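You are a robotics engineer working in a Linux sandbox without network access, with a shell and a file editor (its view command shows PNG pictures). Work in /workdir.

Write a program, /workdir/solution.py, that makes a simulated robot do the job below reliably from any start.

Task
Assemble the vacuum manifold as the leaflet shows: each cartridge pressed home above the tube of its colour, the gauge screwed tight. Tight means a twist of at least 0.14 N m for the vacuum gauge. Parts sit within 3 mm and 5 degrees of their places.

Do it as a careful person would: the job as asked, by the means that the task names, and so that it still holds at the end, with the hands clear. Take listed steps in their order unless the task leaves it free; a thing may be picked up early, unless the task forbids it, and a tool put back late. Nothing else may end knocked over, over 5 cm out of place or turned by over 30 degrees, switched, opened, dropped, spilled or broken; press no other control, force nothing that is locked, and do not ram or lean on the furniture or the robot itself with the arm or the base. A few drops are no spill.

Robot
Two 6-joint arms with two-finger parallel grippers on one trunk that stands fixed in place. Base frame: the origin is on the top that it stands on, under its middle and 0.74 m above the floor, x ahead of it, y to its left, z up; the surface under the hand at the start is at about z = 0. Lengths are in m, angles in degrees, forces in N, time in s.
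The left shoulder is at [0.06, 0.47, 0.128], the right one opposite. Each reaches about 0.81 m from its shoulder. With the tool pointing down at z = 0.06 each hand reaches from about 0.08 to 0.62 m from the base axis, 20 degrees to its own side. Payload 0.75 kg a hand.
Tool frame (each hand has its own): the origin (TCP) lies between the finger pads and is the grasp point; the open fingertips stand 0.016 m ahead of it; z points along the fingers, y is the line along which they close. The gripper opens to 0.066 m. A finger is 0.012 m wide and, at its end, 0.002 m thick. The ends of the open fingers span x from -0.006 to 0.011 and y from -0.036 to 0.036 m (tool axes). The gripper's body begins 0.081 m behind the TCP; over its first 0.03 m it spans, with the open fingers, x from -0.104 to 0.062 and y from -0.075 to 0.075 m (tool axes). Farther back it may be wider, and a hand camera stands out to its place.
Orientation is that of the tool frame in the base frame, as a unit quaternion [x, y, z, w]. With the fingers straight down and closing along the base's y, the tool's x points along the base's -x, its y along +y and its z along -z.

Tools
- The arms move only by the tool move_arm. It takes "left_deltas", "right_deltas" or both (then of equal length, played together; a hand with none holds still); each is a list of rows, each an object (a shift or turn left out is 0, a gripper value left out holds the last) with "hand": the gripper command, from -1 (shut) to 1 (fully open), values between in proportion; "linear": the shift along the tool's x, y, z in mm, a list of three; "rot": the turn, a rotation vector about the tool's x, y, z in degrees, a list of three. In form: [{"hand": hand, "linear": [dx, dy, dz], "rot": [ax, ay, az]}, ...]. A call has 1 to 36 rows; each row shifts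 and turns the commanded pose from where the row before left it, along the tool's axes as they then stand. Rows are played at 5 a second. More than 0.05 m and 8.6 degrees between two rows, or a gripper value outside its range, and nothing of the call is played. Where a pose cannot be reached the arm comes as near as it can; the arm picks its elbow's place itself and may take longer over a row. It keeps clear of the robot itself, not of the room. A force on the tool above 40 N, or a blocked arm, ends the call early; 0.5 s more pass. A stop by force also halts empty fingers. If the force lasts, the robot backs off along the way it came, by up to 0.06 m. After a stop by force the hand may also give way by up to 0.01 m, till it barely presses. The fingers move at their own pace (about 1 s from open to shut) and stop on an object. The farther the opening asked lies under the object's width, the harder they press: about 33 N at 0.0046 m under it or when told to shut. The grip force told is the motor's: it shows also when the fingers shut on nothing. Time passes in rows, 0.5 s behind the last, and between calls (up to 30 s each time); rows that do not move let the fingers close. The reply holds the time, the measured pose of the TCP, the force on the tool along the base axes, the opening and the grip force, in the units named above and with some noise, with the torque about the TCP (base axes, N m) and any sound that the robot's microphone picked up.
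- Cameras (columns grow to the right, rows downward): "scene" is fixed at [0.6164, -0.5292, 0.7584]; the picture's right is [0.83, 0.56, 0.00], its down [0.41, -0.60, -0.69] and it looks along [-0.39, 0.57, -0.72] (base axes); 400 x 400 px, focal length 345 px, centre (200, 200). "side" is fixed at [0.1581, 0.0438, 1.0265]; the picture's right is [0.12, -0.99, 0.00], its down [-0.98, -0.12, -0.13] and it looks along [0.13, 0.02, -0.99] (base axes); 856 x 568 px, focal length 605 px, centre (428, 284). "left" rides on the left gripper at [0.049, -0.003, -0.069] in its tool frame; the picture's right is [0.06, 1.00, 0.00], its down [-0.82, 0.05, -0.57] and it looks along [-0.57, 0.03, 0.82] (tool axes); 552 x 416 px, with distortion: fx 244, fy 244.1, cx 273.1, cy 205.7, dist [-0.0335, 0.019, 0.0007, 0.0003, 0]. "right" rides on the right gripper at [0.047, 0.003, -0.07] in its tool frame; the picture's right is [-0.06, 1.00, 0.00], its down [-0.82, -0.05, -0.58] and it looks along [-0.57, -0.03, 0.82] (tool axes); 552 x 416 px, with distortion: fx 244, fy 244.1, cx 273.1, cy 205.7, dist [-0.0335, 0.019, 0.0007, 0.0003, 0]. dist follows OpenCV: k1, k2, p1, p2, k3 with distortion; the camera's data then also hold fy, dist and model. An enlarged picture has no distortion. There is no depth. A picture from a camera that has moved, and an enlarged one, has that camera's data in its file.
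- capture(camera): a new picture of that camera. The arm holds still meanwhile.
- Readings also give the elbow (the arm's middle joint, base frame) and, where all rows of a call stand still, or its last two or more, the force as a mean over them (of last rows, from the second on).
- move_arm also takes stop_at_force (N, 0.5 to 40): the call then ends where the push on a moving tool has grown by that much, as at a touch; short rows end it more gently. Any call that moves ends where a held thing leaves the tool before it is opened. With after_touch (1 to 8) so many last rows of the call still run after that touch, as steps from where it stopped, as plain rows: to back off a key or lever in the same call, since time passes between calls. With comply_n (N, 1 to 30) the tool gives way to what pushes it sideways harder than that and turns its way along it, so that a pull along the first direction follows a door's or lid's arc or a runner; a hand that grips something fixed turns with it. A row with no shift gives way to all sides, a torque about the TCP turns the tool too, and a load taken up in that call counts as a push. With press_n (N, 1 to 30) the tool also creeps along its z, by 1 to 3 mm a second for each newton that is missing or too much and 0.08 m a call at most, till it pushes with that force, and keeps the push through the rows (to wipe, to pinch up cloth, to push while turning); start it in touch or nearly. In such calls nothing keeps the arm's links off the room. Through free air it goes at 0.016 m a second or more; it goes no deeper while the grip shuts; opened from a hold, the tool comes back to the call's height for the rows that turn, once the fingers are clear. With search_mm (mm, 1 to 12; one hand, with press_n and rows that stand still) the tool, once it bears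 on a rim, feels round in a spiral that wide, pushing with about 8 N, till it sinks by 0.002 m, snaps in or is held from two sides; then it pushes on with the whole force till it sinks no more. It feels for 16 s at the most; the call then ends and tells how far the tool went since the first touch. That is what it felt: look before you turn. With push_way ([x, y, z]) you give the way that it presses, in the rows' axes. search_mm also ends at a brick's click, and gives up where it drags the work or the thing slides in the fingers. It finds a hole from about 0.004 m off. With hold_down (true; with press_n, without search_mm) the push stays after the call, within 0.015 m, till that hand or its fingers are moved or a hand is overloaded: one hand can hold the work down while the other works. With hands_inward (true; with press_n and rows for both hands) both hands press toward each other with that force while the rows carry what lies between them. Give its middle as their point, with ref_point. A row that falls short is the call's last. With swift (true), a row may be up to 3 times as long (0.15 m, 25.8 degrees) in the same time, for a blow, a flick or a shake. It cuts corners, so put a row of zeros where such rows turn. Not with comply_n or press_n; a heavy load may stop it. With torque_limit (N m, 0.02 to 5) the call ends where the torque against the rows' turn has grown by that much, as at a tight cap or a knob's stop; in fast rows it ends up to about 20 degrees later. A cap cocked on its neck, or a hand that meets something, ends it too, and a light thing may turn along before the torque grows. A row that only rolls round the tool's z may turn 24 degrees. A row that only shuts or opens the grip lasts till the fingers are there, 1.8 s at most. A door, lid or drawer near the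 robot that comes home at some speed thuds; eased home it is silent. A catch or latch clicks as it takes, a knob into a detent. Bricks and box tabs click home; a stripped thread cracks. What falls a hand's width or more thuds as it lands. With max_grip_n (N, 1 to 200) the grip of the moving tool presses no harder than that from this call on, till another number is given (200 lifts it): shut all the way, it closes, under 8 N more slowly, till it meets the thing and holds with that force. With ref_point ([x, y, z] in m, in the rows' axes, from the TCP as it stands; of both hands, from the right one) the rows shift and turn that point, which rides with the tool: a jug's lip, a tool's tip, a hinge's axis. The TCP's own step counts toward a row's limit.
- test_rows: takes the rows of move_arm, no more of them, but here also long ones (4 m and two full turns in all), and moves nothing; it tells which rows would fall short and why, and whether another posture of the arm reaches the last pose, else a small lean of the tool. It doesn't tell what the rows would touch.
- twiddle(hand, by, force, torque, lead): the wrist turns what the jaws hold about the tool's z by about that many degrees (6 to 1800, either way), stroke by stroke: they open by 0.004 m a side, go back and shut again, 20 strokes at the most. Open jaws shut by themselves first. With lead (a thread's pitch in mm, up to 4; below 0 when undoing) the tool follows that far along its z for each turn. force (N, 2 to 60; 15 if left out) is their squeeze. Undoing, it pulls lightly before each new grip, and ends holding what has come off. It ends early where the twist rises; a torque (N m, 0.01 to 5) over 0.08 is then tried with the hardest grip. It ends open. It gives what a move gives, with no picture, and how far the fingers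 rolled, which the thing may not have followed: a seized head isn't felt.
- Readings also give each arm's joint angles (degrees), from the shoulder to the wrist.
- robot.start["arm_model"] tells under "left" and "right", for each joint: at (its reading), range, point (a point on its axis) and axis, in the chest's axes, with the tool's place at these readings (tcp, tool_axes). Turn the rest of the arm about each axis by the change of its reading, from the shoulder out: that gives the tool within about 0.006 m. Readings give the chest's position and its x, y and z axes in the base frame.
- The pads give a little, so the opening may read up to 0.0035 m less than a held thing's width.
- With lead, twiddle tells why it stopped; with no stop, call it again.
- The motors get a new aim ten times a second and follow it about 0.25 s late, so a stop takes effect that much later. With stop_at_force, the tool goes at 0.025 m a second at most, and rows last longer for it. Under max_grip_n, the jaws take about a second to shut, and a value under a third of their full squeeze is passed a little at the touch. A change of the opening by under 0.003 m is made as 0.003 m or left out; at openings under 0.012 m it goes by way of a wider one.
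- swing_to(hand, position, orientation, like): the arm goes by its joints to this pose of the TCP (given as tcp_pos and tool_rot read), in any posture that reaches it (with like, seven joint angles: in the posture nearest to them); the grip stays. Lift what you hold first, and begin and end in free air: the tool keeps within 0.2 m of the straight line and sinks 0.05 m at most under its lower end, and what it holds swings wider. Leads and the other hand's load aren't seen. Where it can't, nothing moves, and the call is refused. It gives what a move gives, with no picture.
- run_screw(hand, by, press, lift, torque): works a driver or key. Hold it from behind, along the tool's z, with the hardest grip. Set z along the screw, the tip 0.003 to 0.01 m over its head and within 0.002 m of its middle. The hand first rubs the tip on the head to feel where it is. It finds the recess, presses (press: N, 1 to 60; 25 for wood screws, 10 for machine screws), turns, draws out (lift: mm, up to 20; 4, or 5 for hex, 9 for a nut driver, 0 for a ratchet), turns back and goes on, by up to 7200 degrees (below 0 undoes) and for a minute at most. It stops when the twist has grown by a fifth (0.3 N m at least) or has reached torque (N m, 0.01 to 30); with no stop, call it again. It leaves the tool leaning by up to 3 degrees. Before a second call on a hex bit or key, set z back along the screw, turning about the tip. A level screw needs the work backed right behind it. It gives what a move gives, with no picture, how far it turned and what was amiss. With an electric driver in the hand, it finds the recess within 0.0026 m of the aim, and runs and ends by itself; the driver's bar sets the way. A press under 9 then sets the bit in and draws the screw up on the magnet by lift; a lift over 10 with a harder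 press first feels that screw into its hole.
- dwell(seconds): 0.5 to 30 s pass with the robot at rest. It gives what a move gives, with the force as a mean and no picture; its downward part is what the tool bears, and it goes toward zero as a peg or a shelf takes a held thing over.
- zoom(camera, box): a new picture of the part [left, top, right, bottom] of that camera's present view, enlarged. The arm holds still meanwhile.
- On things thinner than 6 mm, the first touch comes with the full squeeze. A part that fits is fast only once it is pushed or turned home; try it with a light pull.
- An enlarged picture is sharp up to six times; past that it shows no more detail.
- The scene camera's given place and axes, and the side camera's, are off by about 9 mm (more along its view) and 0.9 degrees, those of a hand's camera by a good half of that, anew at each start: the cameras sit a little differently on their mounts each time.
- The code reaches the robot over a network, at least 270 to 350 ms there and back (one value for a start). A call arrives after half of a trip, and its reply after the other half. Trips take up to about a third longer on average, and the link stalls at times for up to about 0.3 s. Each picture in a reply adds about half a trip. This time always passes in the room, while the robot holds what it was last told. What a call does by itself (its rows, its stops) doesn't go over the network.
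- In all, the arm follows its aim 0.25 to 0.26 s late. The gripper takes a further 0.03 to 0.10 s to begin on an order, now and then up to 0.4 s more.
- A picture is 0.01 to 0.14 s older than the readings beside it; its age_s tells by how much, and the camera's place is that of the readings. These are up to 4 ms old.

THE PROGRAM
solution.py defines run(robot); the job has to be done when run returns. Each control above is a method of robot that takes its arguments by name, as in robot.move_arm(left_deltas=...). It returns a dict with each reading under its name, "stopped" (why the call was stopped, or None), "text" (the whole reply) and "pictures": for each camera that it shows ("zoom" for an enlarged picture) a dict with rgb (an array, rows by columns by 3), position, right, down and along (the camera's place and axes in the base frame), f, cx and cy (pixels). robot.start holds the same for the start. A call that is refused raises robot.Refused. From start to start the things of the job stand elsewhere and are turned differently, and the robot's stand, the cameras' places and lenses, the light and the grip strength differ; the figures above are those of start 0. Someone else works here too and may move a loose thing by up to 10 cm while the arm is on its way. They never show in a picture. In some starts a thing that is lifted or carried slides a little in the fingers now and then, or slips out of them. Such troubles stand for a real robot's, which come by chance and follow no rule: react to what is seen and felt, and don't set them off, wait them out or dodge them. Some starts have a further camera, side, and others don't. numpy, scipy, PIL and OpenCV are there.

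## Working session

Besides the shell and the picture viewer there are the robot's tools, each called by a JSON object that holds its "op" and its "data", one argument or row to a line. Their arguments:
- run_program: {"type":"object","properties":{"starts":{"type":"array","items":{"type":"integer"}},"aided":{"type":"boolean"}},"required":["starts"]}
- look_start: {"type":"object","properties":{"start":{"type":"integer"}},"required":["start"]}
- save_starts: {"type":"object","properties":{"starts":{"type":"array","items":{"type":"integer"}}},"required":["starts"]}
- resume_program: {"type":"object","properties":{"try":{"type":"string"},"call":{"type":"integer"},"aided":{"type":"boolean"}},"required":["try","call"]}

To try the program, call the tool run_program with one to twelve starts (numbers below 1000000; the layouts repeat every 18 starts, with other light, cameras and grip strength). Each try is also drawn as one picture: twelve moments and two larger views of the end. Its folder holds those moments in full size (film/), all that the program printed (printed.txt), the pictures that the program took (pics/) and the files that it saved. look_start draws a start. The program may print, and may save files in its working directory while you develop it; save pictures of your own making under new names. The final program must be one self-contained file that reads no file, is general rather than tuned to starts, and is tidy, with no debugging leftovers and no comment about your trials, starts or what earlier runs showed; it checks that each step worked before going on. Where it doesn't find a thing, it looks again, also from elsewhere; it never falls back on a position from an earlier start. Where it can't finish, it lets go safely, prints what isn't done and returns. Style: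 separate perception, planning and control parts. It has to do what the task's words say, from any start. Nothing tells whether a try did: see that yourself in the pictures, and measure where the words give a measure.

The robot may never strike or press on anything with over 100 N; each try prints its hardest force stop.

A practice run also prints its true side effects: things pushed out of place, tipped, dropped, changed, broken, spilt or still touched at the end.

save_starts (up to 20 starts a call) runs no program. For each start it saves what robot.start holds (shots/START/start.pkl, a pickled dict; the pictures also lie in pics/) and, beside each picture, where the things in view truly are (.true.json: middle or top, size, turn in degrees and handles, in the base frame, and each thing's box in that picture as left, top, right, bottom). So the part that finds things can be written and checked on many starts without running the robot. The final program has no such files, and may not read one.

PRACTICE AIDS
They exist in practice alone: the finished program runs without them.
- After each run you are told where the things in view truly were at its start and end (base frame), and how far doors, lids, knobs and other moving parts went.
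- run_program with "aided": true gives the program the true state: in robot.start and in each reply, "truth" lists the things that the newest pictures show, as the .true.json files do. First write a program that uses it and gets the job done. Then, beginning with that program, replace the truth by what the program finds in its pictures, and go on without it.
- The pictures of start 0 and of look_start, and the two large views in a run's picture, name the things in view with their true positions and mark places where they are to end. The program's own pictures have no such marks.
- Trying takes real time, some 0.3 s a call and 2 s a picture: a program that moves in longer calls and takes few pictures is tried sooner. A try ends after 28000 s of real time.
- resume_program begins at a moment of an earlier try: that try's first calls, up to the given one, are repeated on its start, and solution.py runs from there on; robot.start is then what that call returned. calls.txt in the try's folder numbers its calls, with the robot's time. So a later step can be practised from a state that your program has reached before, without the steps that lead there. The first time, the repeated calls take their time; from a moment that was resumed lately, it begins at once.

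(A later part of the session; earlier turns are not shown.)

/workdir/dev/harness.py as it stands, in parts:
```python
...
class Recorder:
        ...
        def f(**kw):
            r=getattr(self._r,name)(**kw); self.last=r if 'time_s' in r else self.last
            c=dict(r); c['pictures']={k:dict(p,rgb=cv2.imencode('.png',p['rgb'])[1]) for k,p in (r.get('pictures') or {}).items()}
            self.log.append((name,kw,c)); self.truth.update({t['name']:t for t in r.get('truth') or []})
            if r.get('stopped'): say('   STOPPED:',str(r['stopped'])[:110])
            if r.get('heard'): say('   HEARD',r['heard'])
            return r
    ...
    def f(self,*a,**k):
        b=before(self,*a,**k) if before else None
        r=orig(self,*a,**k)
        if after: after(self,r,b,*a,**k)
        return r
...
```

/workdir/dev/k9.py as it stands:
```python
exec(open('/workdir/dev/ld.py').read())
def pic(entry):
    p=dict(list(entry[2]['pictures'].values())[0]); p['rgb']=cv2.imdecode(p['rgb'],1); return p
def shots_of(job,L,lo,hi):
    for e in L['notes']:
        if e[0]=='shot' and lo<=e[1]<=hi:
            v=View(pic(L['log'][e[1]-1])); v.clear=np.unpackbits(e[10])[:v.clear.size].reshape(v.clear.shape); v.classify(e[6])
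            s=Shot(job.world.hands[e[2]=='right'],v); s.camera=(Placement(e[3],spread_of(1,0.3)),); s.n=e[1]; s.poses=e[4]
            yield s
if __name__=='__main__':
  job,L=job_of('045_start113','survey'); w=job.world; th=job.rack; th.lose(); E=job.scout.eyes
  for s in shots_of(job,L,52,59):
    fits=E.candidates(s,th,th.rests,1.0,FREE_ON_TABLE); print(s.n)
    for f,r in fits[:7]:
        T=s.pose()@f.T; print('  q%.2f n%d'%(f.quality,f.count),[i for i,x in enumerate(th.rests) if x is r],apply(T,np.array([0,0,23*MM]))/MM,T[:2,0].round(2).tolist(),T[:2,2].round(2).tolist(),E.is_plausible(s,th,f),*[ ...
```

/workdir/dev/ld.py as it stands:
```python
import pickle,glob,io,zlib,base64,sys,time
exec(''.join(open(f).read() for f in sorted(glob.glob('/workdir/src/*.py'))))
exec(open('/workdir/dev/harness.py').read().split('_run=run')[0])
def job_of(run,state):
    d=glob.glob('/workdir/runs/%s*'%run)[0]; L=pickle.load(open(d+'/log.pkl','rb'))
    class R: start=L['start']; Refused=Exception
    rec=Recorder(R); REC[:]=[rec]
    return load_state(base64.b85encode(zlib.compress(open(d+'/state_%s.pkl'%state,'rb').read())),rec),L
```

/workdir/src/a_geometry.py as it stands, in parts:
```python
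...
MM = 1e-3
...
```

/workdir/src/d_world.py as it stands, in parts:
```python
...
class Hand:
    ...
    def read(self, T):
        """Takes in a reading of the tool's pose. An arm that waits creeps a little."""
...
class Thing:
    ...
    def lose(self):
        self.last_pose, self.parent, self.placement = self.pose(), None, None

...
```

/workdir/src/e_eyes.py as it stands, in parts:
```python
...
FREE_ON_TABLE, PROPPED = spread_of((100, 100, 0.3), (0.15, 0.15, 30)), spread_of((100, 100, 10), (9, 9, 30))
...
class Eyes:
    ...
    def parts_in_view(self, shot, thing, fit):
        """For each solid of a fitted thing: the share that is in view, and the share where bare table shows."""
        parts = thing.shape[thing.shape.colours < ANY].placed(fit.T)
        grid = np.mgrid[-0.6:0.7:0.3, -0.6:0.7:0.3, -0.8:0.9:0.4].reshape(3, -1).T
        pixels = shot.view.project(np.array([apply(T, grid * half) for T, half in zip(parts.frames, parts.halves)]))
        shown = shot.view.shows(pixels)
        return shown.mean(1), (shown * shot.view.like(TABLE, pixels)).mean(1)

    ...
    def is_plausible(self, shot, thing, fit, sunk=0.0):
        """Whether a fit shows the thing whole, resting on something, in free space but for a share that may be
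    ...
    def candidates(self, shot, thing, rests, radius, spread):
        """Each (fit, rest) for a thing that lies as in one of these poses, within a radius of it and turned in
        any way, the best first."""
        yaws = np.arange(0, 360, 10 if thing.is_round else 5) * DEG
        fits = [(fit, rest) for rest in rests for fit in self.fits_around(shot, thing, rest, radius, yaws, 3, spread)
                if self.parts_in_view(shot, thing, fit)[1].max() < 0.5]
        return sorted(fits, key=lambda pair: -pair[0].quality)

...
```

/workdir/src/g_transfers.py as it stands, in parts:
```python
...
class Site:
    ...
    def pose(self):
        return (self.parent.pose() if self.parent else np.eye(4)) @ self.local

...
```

View /workdir/pics/t.png

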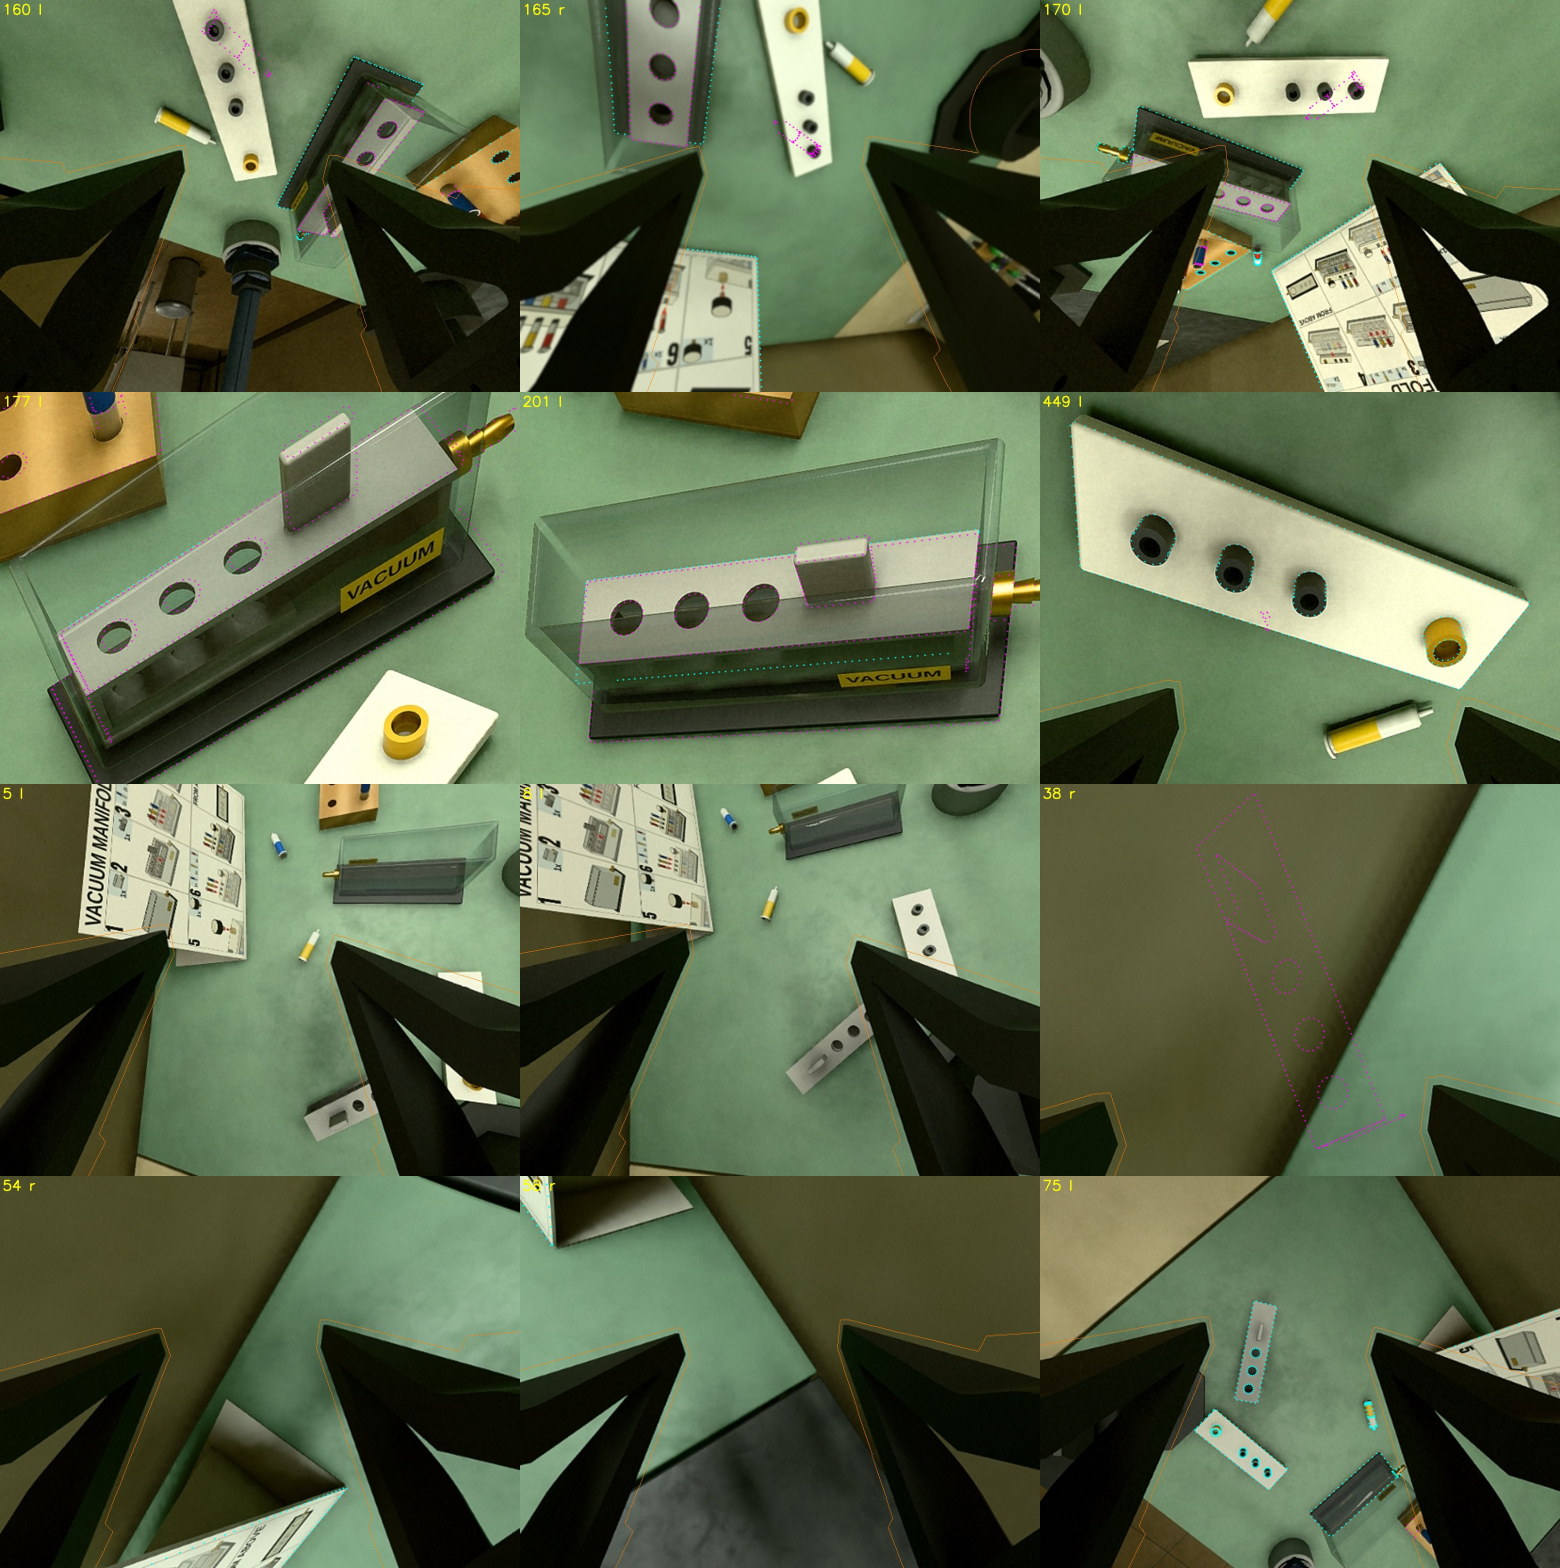

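```bash
cd /workdir; cat > dev/k13.py <<'EOF'
__name__='x'
exec(open('/workdir/dev/k9.py').read())
job,L=job_of('047_start94','survey'); w=job.world; th=job.rack; th.lose(); E=job.scout.eyes
for s in shots_of(job,L,0,36):
    fits=E.candidates(s,th,th.rests[:1],1.0,FREE_ON_TABLE); print(s.n,[('q%.2f n%d'%(f.quality,len(f.points)),((s.pose()@f.T)[:2,3]/MM).round().tolist(),E.is_plausible(s,th,f),round(np.linalg.norm(f.T[:3,3]),2)) for f,r in fits[:2]])
job,L=job_of('047_start103','rack'); w=job.world; th=job.lid; th.lose(); E=job.scout.eyes
for s in shots_of(job,L,158,176):
    t=time.time(); fits=E.candidates(s,th,th.rests,1.0,FREE_ON_TABLE); print(s.n,'%.0fs'%(time.time()-t),[('q%.2f n%d'%(f.quality,len(f.points)),((s.pose()@f.T)[:2,3]/MM).round().tolist(),E.is_plausible(s,th,f),E.parts_in_view(s,th,f)[0].round(1).tolist()) for f,r in fits[:2]])
EOF
export OMP_NUM_THREADS=1 OPENBLAS_NUM_THREADS=1; python3 dev/k13.py
```

```text
5 [('q0.60 n81', [273.0, 385.0], False, np.float64(0.5))]
8 [('q0.86 n80', [279.0, 382.0], False, np.float64(0.43)), ('q0.64 n84', [279.0, 382.0], False, np.float64(0.43))]
11 []
14 [('q0.92 n94', [248.0, 387.0], True, np.float64(0.48)), ('q0.67 n97', [248.0, 387.0], True, np.float64(0.48))]
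17 [('q0.79 n129', [255.0, 402.0], True, np.float64(0.55)), ('q0.56 n117', [252.0, 400.0], True, np.float64(0.55))]
23 [('q0.73 n31', [560.0, -190.0], False, np.float64(0.55))]
26 []
29 [('q0.70 n78', [275.0, 432.0], False, np.float64(0.79)), ('q0.34 n62', [315.0, 475.0], True, np.float64(0.84))]
32 []
35 []
160 3s [('q0.83 n197', [202.0, 142.0], False, [1.0, 1.0, 1.0, 1.0, 1.0, 1.0]), ('q0.62 n30', [200.0, 19.0], False, [0.8, 0.9, 1.0, 1.0, 0.2, 0.0])]
165 3s [('q0.81 n167', [203.0, 141.0], False, [1.0, 1.0, 1.0, 1.0, 1.0, 1.0]), ('q0.56 n20', [270.0, 17.0], False, [0.8, 0.8, 0.0, 1.0, 1.0, 1.0])]
170 3s [('q0.94 n185', [203.0, 142.0], False, [1.0, 1.0, 1.0, 1.0, 1.0, 1.0]), ('q0.52 n186', [203.0, 142.0], False, [1.0, 1.0, 1.0, 1.0, 1.0, 1.0])]
173 3s [('q0.63 n32', [203.0, -35.0], False, [1.0, 1.0, 1.0, 1.0, 1.0, 1.0]), ('q0.47 n19', [480.0, -92.0], False, [1.0, 1.0, 1.0, 1.0, 1.0, 1.0])]
176 3s [('q0.78 n142', [202.0, 141.0], False, [1.0, 1.0, 1.0, 1.0, 1.0, 1.0]), ('q0.64 n26', [215.0, 24.0], False, [1.0, 1.0, 1.0, 1.0, 1.0, 1.0])]
```

```bash
cd /workdir; ls; wc -l src/*; cat dev/ed.py; cat dev/k9.py; cat dev/k13.py
```

```text
dev
pics
runs
shots
solution.py
src
src_bak_021
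src_bak_024
src_bak_026
src_bak_039
src_bak_043
src_bak_044
src_bak_045
start0
   174 src/a_geometry.py
   219 src/b_shapes.py
   298 src/c_vision.py
   276 src/d_world.py
   266 src/e_eyes.py
   122 src/f_planning.py
   349 src/g_transfers.py
   185 src/h_control.py
   128 src/i_scout.py
   340 src/j_handling.py
   183 src/k_job.py
  2540 total
def sub(f,a,b):
    import glob
    p=glob.glob('/workdir/src/%s*.py'%f)[0] if len(f)==1 else '/workdir/'+f
    s=open(p).read(); assert s.count(a)==1,(f,a,s.count(a)); open(p,'w').write(s.replace(a,b))
def rep(f,start,end,b):
    """replace from `start` up to (not including) `end` (None: the end of the file)"""
    import glob
    p=glob.glob('/workdir/src/%s*.py'%f)[0] if len(f)==1 else '/workdir/'+f
    s=open(p).read(); assert s.count(start)==1,(f,start,s.count(start)); i=s.index(start); j=len(s) if end is None else s.index(end,i+1)
    open(p,'w').write(s[:i]+b+s[j:])
exec(open('/workdir/dev/ld.py').read())
def pic(entry):
    p=dict(list(entry[2]['pictures'].values())[0]); p['rgb']=cv2.imdecode(p['rgb'],1); return p
def shots_of(job,L,lo,hi):
    for e in L['notes']:
        if e[0]=='shot' and lo<=e[1]<=hi:
            v=View(pic(L['log'][e[1]-1])); v.clear=np.unpackbits(e[10])[:v.clear.size].reshape(v.clear.shape); v.classify(e[6])
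            s=Shot(job.world.hands[e[2]=='right'],v); s.camera=(Placement(e[3],spread_of(1,0.3)),); s.n=e[1]; s.poses=e[4]
            yield s
if __name__=='__main__':
  job,L=job_of('045_start113','survey'); w=job.world; th=job.rack; th.lose(); E=job.scout.eyes
  for s in shots_of(job,L,52,59):
    fits=E.candidates(s,th,th.rests,1.0,FREE_ON_TABLE); print(s.n)
    for f,r in fits[:7]:
        T=s.pose()@f.T; print('  q%.2f n%d'%(f.quality,f.count),[i for i,x in enumerate(th.rests) if x is r],apply(T,np.array([0,0,23*MM]))/MM,T[:2,0].round(2).tolist(),T[:2,2].round(2).tolist(),E.is_plausible(s,th,f),*[np.round(a,2).tolist() for a in E.parts_in_view(s,th,f)])
__name__='x'
exec(open('/workdir/dev/k9.py').read())
job,L=job_of('047_start94','survey'); w=job.world; th=job.rack; th.lose(); E=job.scout.eyes
for s in shots_of(job,L,0,36):
    fits=E.candidates(s,th,th.rests[:1],1.0,FREE_ON_TABLE); print(s.n,[('q%.2f n%d'%(f.quality,len(f.points)),((s.pose()@f.T)[:2,3]/MM).round().tolist(),E.is_plausible(s,th,f),round(np.linalg.norm(f.T[:3,3]),2)) for f,r in fits[:2]])
job,L=job_of('047_start103','rack'); w=job.world; th=job.lid; th.lose(); E=job.scout.eyes
for s in shots_of(job,L,158,176):
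    t=time.time(); fits=E.candidates(s,th,th.rests,1.0,FREE_ON_TABLE); print(s.n,'%.0fs'%(time.time()-t),[('q%.2f n%d'%(f.quality,len(f.points)),((s.pose()@f.T)[:2,3]/MM).round().tolist(),E.is_plausible(s,th,f),E.parts_in_view(s,th,f)[0].round(1).tolist()) for f,r in fits[:2]])
```

```bash
cd /workdir; cat src/e_eyes.py src/i_scout.py
```

```text
# =============================================================================
# Perception, part 3: taking pictures and finding the things in them
# =============================================================================

FREE_ON_TABLE, PROPPED = spread_of((100, 100, 0.3), (0.15, 0.15, 30)), spread_of((100, 100, 10), (9, 9, 30))
NUDGED = spread_of((5, 5, 0.5), (0.3, 0.3, 4))


class Shot:
    """A hand camera's picture with the chain that the camera hung on."""

    def __init__(self, hand, view):
        self.hand, self.view, self.camera = hand, view, (*hand.chain(), hand.mount)
        self.seen = set()

    def pose(self):
        return follow(self.camera)[0]


class Eyes:
    FAINT_FIT, GOOD_FIT, SURE_FIT = 0.3, 0.5, 0.6

    def __init__(self, robot, world):
        self.robot, self.world, self.rng = robot, world, np.random.default_rng(0)
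        self.finger_fits = []

    def shoot(self, hand, close_on=None):
        """Takes a picture, enlarged around the given solids where that pays."""
        window = self.window(hand, close_on) if close_on else None
        if window:
            picture = self.robot.zoom(camera=hand.name, box=window)["pictures"]["zoom"]
        else:
            picture = self.robot.capture(camera=hand.name)["pictures"][hand.name]
        for moved in self.world.hands:
            if moved is hand or self.world.held_by(moved):
                moved.add_wobble()
        shot = Shot(hand, View(picture))
        self.balance(shot)
        if not window and hand.gap > 0.05 and not self.world.held_by(hand):
            self.see_fingers(shot)
        self.cover_robot(shot.view, hand, shot.pose())
        return shot

    def window(self, hand, solids):
        corners = apply(inverse(hand.pose() @ hand.mount.local()), solids.corners())
        pixels, size = hand.lens.project(corners), hand.lens.size
        low, high = np.clip(pixels.min(0) - 15, 0, size), np.clip(pixels.max(0) + 15, 0, size)
        finest = hand.lens.focal * 0.25 * MM / np.median(np.linalg.norm(corners, axis=1))
        half = max(*((high - low) / size), finest, 1 / 6) * size / 2
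        middle = np.clip((low + high) / 2, half, size - half)
        return np.r_[middle - half, middle + half].astype(int).tolist() if half[0] < 0.4 * size[0] else None

    def balance(self, shot):
        """Judges all colours against the table's, taken from the greenest pixels where it should show."""
        view, camera, hand = shot.view, shot.pose(), shot.hand
        pixels = (np.mgrid[0.02:1:0.03, 0.02:1:0.03].reshape(2, -1).T * view.size)
        targets = apply(camera, view.rays(pixels))
        reach, index, _ = self.world.solids().cast(camera[:3, 3], targets)
        spots = (camera[:3, 3] + (targets - camera[:3, 3]) * np.minimum(reach, 9)[:, None])[:, :2]
        rgb = view.soft[view.nearest(pixels)] + 1
        rgb = rgb[(index == 0) & ((spots > TABLE_AREA[0]) & (spots < TABLE_AREA[1])).all(1)
                  & (rgb[:, 1] > 0.4 * np.percentile(rgb[:, 1], 80))]
        if len(rgb) > 30 or hand.table_rgb is None:
            greenness = rgb[:, 1] / rgb[:, 0]
            table = np.median(rgb[greenness >= np.percentile(greenness, 70)], 0)
            for _ in range(3):
                alike = (np.abs(colour_features(rgb, table)) < (0.05, 0.08, 0.6)).all(1)
                table = np.median(rgb[alike], 0) if alike.any() else table
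            hand.table_rgb = table
        view.classify(hand.table_rgb)

    def cover_robot(self, view, hand, camera):
        """Leaves out the hand's own fingers, and of the other arm all that is not behind its load."""
        for hull in finger_hulls(hand.gap, 1.2 * MM):
            view.cover(apply(inverse(hand.mount.local()), hull))
        other = self.world.other(hand)
        tool = inverse(camera) @ other.pose()
        depth = apply(tool, PAD)[2] if self.world.held_by(other) else np.inf
        balls = placed_spheres(inverse(camera), other.spheres(other.joints()))
        view.cover_spheres(balls[(balls[:, 2] < depth) & (balls[:, 3] > 0)])
        for hull in finger_hulls(other.gap, 1.5 * MM):
            if 0.05 < apply(tool, hull)[:, 2].min() < depth:
                view.cover(apply(tool, hull))

    def see_fingers(self, shot):
        """The open fingertips show how the camera sits on the hand."""
        if self.finger_fits.count(shot.hand) < 3:
            guess, covariance = self.world.expect((shot.hand.mount,), ())
            fit = fit_shape(shot.view, lambda T: finger_outline(shot.hand.gap, inverse(T)[:3, 3]),
                            guess, covariance, self.rng)
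            if fit and fit.quality > 0.7:
                self.world.add(Sighting((shot.hand.mount,), (), fit))
                self.finger_fits.append(shot.hand)

    def outliner(self, view, thing, at):
        """A function that gives the thing's outline for a pose in the camera, were the thing at `at`."""
        here = thing.pose() if thing.known() else None
        others = [self.world.solids(thing).placed(inverse(at))]
        for other in self.world.things:
            if other is not thing and other.known():
                if other.rides_on(thing):
                    others.append(other.solids().placed(inverse(here)))
                elif other.parent in self.world.hands:
                    others.append(other.solids().placed(inverse(at)))
        return lambda T: outline_of(thing.shape, joined(others), inverse(T)[:3, 3], at[2, :3], 1 / view.focal)

    def sight(self, shot, thing):
        """A sighting of a known thing near where it is expected, or None."""
        guess, covariance = self.world.expect(shot.camera, thing.chain())
        if inverse(guess)[:3, 3] @ guess[2, :3] > thing.shape.halves.max():
            return None
        doubt = np.sqrt(np.trace(covariance[:3, :3]))
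        if doubt > 0.012 and thing.parent is None:
            yaws = np.arange(-15, 16, 3) * DEG
            fits = self.fits_around(shot, thing, thing.pose(), 0.015 + 2 * doubt, yaws, 1, FREE_ON_TABLE)
            fit = fits[0] if fits else None
        else:
            fit = fit_shape(shot.view, self.outliner(shot.view, thing, thing.pose()), guess, covariance, self.rng,
                            leniency=0.6)
        if fit is None or fit.quality < self.GOOD_FIT:
            return None
        sighting = Sighting(shot.camera, thing.chain(), fit, thing.exactness)
        return sighting if self.world.surprise(sighting) < 6 else None

    def track(self, shot, thing, good=GOOD_FIT):
        """Fits a known thing to a picture. True if it is where it was expected."""
        if thing not in shot.seen and thing.known():
            sighting = self.sight(shot, thing)
            if sighting and sighting.fit.quality >= good:
                self.world.add(sighting)
                shot.seen.add(thing)
        return thing in shot.seen

    def track_all(self, shot, things):
        """Tracks things. Where none shows of those that stand together, they may have been nudged."""
        for thing in things:
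            self.track(shot, thing)
        for root in [thing for thing in things if thing.known() and thing.parent is None]:
            group, placement = [thing for thing in things if thing.rides_on(root)], root.placement
            if not shot.seen.intersection(group):
                root.loosen(NUDGED)
                if not any([self.track(shot, thing, self.SURE_FIT) for thing in group]):
                    root.placement = placement

    def choose(self, shot, thing, places, good=SURE_FIT, judge=lambda fit: fit.quality):
        """Puts a thing at the first (parent, placement) that no later one clearly beats in the picture.
        False if the picture shows it at none."""
        best = thing.parent, thing.placement, None
        for thing.parent, thing.placement in places:
            sighting = self.sight(shot, thing)
            if sighting and judge(sighting.fit) > good:
                best, good = (thing.parent, thing.placement, sighting), judge(sighting.fit) + 0.04
        thing.parent, thing.placement, sighting = best
        if sighting:
            self.world.add(sighting)
            shot.seen.add(thing)
        return sighting is not None

    def tell_from_twins(self, shot, thing):
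        """Turns a loose thing over, or end for end, if its mark then shows better."""
        if thing.twins and thing.parent is None:
            twins = [(None, Placement(thing.pose() @ twin, spread_of(2, 2))) for twin in thing.twins]
            self.choose(shot, thing, [(None, thing.placement), *twins], 0.35, lambda fit: fit.quality_of(thing.mark))

    def parts_in_view(self, shot, thing, fit):
        """For each solid of a fitted thing: the share that is in view, and the share where bare table shows."""
        parts = thing.shape[thing.shape.colours < ANY].placed(fit.T)
        grid = np.mgrid[-0.6:0.7:0.3, -0.6:0.7:0.3, -0.8:0.9:0.4].reshape(3, -1).T
        pixels = shot.view.project(np.array([apply(T, grid * half) for T, half in zip(parts.frames, parts.halves)]))
        shown = shot.view.shows(pixels)
        return shown.mean(1), (shown * shot.view.like(TABLE, pixels)).mean(1)

    def fits_around(self, shot, thing, rest, radius, yaws, keep, spread):
        """Fits from the best places of a scan around a pose, the best first."""
        camera, fits = shot.pose(), []
        middle = apply(rest, thing.middle)[:2]
        seen_from = unit(camera[:3, 3] - apply(rest, thing.middle)) if spread is PROPPED else EZ
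        centred = shifted(rest, -np.r_[middle, 0])
        for place in scan(shot.view, camera, thing.shape, centred, middle, radius, yaws, keep, seen_from):
            placement = Placement(place, spread, apply(place, thing.middle))
            guess, covariance = self.world.expect(shot.camera, (placement,))
            sight, up = unit(inverse(guess)[:3, 3] - thing.middle), place[2, :3]
            pinned = np.zeros((6, 6))
            pinned[:3, :3] = (np.eye(3) - np.outer(sight, sight)) / (3 * MM + spread[2] / 2) ** 2
            pinned[3:, 3:] = np.outer(up, up) / (4 * DEG + spread[3] / 2) ** 2
            covariance = np.linalg.inv(np.linalg.inv(covariance) + pinned)
            outliner = self.outliner(shot.view, thing, place)
            fit = fit_shape(shot.view, outliner, guess, covariance, self.rng)
            if fit and spread is PROPPED:
                fit = fit_shape(shot.view, outliner, fit.T, covariance / 4, self.rng)
            fits.append(fit)
        return sorted(filter(None, fits), key=lambda fit: -fit.quality)

    def hues(self, shot, band, others):
        """How much of a round band is seen to be of each marking colour, from 0 to 1."""
        camera, (radius, _, half) = shot.pose(), band.halves[0]
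        grid = np.mgrid[-0.5:0.6:0.5, -0.5:0.6:0.5, -0.8:0.9:0.2].reshape(3, -1).T
        points = apply(band.frames[0], grid * (radius, radius, half))
        _, index, normal = (band + others[others.colours != GLASS]).cast(camera[:3, 3], points)
        pixels = shot.view.project(apply(inverse(camera), points))
        seen = (index == 0) & ~normal.any(1) & shot.view.shows(pixels)
        return {colour: (shot.view.like(colour, pixels) * seen).mean() for colour in PLACES}

    def is_plausible(self, shot, thing, fit, sunk=0.0):
        """Whether a fit shows the thing whole, resting on something, in free space but for a share that may be
        sunk in a hole, and with a colour of its own that does not come from another thing."""
        shown = self.parts_in_view(shot, thing, fit)[0] / thing.exactness
        if shown.min() < 0.3 or shown.mean() < 0.8:
            return False
        T, others = shot.pose() @ fit.T, self.world.solids(thing)
        points = apply(T, np.vstack([thing.middle, thing.shape.surface()]))
        distances = others[1:].distances(points)
        if distances[0] < 4 * MM or (distances < -3.5 * MM).mean() > sunk or others.distances(points).min() > 8 * MM:
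            return False
        band = thing.shape[np.isin(thing.shape.colours, list(PLACES))].placed(T)
        if not len(band):
            return True
        hues, alike = self.hues(shot, band, others), others[others.colours == band.colours[0]]
        if len(alike) and np.isfinite(alike.cast(shot.pose()[:3, 3], band.frames[:, :3, 3])[0][0]):
            return False
        return hues[band.colours[0]] >= max(0.15, *hues.values())

    def candidates(self, shot, thing, rests, radius, spread):
        """Each (fit, rest) for a thing that lies as in one of these poses, within a radius of it and turned in
        any way, the best first."""
        yaws = np.arange(0, 360, 10 if thing.is_round else 5) * DEG
        fits = [(fit, rest) for rest in rests for fit in self.fits_around(shot, thing, rest, radius, yaws, 3, spread)
                if self.parts_in_view(shot, thing, fit)[1].max() < 0.5]
        return sorted(fits, key=lambda pair: -pair[0].quality)

    def hunches(self, shot, thing, rests, radius):
        """Distinct poses in which a thing may lie propped on something, the likeliest first."""
        found, (least, sunk) = [], (self.FAINT_FIT, 0.2) if thing.is_round else (self.SURE_FIT, 0)
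        for fit, _ in self.candidates(shot, thing, rests, radius, PROPPED):
            T = shot.pose() @ fit.T
            is_new = all(np.linalg.norm(apply(T - other, thing.middle)) > 0.015 for other in found)
            if fit.quality > least and is_new and self.is_plausible(shot, thing, fit, sunk):
                found.append(T)
        return found

    def discover(self, shot, thing, rests):
        """Searches the table for a thing. True if it is found beyond doubt, though from below its ends look alike."""
        fits = self.candidates(shot, thing, rests, 1.0, FREE_ON_TABLE)
        good = [(fit, rest) for fit, rest in fits
                if fit.quality >= self.GOOD_FIT and self.is_plausible(shot, thing, fit)]
        if not good:
            return False
        best, rest = good[0]
        rivals = [(fit, 0.06) for fit, _ in good] + [(fit, -0.02) for fit, _ in fits if not thing.is_round]
        turn_shows = not thing.is_round and rest[2, 2] > -0.5
        for fit, lead in rivals:
            distance, angle = apart(fit.T, best.T)
            if (distance > 0.015 or turn_shows and angle > 20 * DEG) and fit.quality + lead > best.quality:
                return False
        thing.put(None, settled(shot.pose() @ best.T, rest), FREE_ON_TABLE)
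        self.world.add(Sighting(shot.camera, thing.chain(), best, thing.exactness))
        shot.seen.add(thing)
        return True


def settled(T, rest):
    """The pose nearest to T in which a thing rests on the table in the given way."""
    D = T @ inverse(rest)
    return flat_pose(*D[:2, 3], np.arctan2(D[1, 0] - D[0, 1], D[0, 0] + D[1, 1])) @ rest


# =============================================================================
# Looking around: the first survey, closer views, and the search for what is lost
# =============================================================================

# Joint angles from which a hand camera overlooks its half of the table, well above all things.
OVERLOOKS = np.array([[25, -19, 87, 32, 75, 108], [-2, -35, 110, 48, 92, 76], [67, -13, 74, -14, 96, 28],
                      [46, -28, 88, -32, 108, -101], [109, -23, 91, -38, 93, -161]]) * DEG
MORE_OVERLOOKS = np.array([[75, -14, 82, -32, 86, -130], [37, -28, 88, 32, 107, 103],
                           [62, -25, 96, 13, 69, 120]]) * DEG
LEVELS, TILTS = np.array([6, 20, 32, 56, 80, 110]) * MM, np.array([0, 25, 45, 68, 90, 180]) * DEG
UNSURVEYED = box((60, 900), 650, (0, 110), ANY) + box((430, 900), 450, (0, 265), ANY)


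class Scout:
    def __init__(self, eyes, body):
        self.eyes, self.body, self.world = eyes, body, eyes.world
        self.rng = np.random.default_rng(0)

    def look(self, hand, things, close_on=None):
        """Takes a picture from where the hand is and fits these things to it."""
        shot = self.eyes.shoot(hand, close_on)
        self.eyes.track_all(shot, things)
        return shot

    def free_hands(self):
        return [hand for hand in self.world.hands if not self.world.held_by(hand)]

    def go_to_view(self, solids, hidden_by, distances, slant, earlier):
        """Takes a free hand to a new viewpoint on some solids, and gives that hand."""
        views = [(*viewpoint(Room(self.world, hand, self.body.obstacles(hand)), solids, hidden_by, distances,
                             slant, earlier, self.rng), hand) for hand in self.free_hands()]
        _, posture, hand = min(views, key=lambda view: view[0])
        self.body.travel(hand, posture, FULL_GAP)
        earlier.append(apply(hand.pose(), hand.mount.T[:3, 3]))
        return hand

    def overlook(self, postures):
        for hand in self.free_hands():
            for posture in postures:
                self.body.travel(hand, posture, FULL_GAP)
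                yield self.eyes.shoot(hand)

    def survey(self, large, small):
        """Finds the things that lie about, the large ones first. Gives the pictures."""
        shots, self.body.keep_out = [], [UNSURVEYED]
        for postures in (OVERLOOKS, MORE_OVERLOOKS):
            shots += self.overlook(postures)
            for wanted in (large, large + small):
                for shot in shots:
                    for thing in wanted:
                        self.eyes.track(shot, thing)
                    for thing in wanted:
                        if not thing.known():
                            self.eyes.discover(shot, thing, thing.rests[:1])
            if all(thing.known() for thing in large + small):
                break
        self.body.keep_out = []
        return shots

    def verify(self, thing, seen_from=()):
        """Looks at a thing from new viewpoints until it is seen. If it isn't, it is lost."""
        earlier = list(seen_from)
        for slant in (20, 35, 35):
            hand = self.go_to_view(thing.solids(), self.world.solids(thing), (0.16, 0.3), slant * DEG, earlier)
            shot = self.look(hand, thing.family(), close_on=thing.solids())
            if thing in shot.seen:
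                return self.eyes.tell_from_twins(shot, thing)
        thing.lose()

    def inspect(self, things):
        """Looks at things that stand together, and again at each one that does not show."""
        solids = joined([thing.solids() for thing in things])
        hand = self.go_to_view(solids, self.world.solids(*things), (0.22, 0.35), 45 * DEG, [])
        seen = self.look(hand, things[0].family() + things, close_on=solids).seen
        for thing in things:
            if thing not in seen:
                self.verify(thing)

    def search_views(self, thing):
        """Pictures from around the place where a thing was last, then of the whole table."""
        if thing.last_pose is not None:
            half, earlier = max(90, 1.5 * thing.shape.halves.max() / MM), []
            around = box(half, half, (0, 10), ANY).placed(flat_pose(*thing.last_pose[:2, 3], 0))
            for slant in (15, 25, 25):
                yield self.eyes.shoot(self.go_to_view(around, self.world.solids(), (0.26, 0.42), slant * DEG, earlier))
        yield from self.overlook(np.vstack([OVERLOOKS, MORE_OVERLOOKS]))

    def find(self, thing, sites):
        """Searches the table, and these sites, for a lost thing."""
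        for hand in self.world.hands:
            if hand.pose()[2, 3] < 0.15:
                self.body.arms[hand].back_off(EZ * (0.16 - hand.pose()[2, 3]))
        height = np.ptp(thing.shape.corners()[:, 2]) / MM
        self.body.keep_out = [box((60, 900), 650, (0, min(height + 35, 120)), ANY)]
        try:
            for shot in self.search_views(thing):
                self.eyes.track_all(shot, [other for other in self.world.things if other.parent is None])
                if self.recognise(shot, thing, sites):
                    self.verify(thing, seen_from=[shot.pose()[:3, 3]])
                    if thing.known():
                        return
        finally:
            self.body.keep_out = []
        raise Trouble(f"the {thing.name} cannot be found")

    def recognise(self, shot, thing, sites):
        """Whether a lost thing shows on the table, propped on something where it fell, or at one of these sites."""
        places = [(site.parent, Placement(site.local, spread_of((2, 2, 4), 3)))
                  for site in sites if site.parent.known()]
        return (self.eyes.discover(shot, thing, thing.rests) or self.recognise_propped(shot, thing)
                or self.eyes.choose(shot, thing, places))

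    def recognise_propped(self, shot, thing):
        """Tries all heights and tilts near where a thing was lost, and enlarges the likeliest spots."""
        if thing.last_pose is None or not thing.grasps:
            return False
        tilted = [turn(EY * tilt) for tilt in TILTS] if thing.is_round else thing.rests
        rests = [shifted(T, (*thing.last_pose[:2, 3], level - thing.shape.placed(T).surface()[:, 2].min()))
                 for T in tilted for level in LEVELS]
        for T in self.eyes.hunches(shot, thing, rests, 0.2)[:4]:
            sight = unit(apply(T, thing.middle) - shot.pose()[:3, 3])
            guesses = [shifted(T, sight * farther * MM) for farther in (0, -10, 10, -20, 20)]
            places = [(None, Placement(guess, spread_of(4, 7), apply(guess, thing.middle))) for guess in guesses]
            if self.eyes.choose(self.eyes.shoot(shot.hand, thing.shape.placed(T)), thing, places):
                return True
        return False
```

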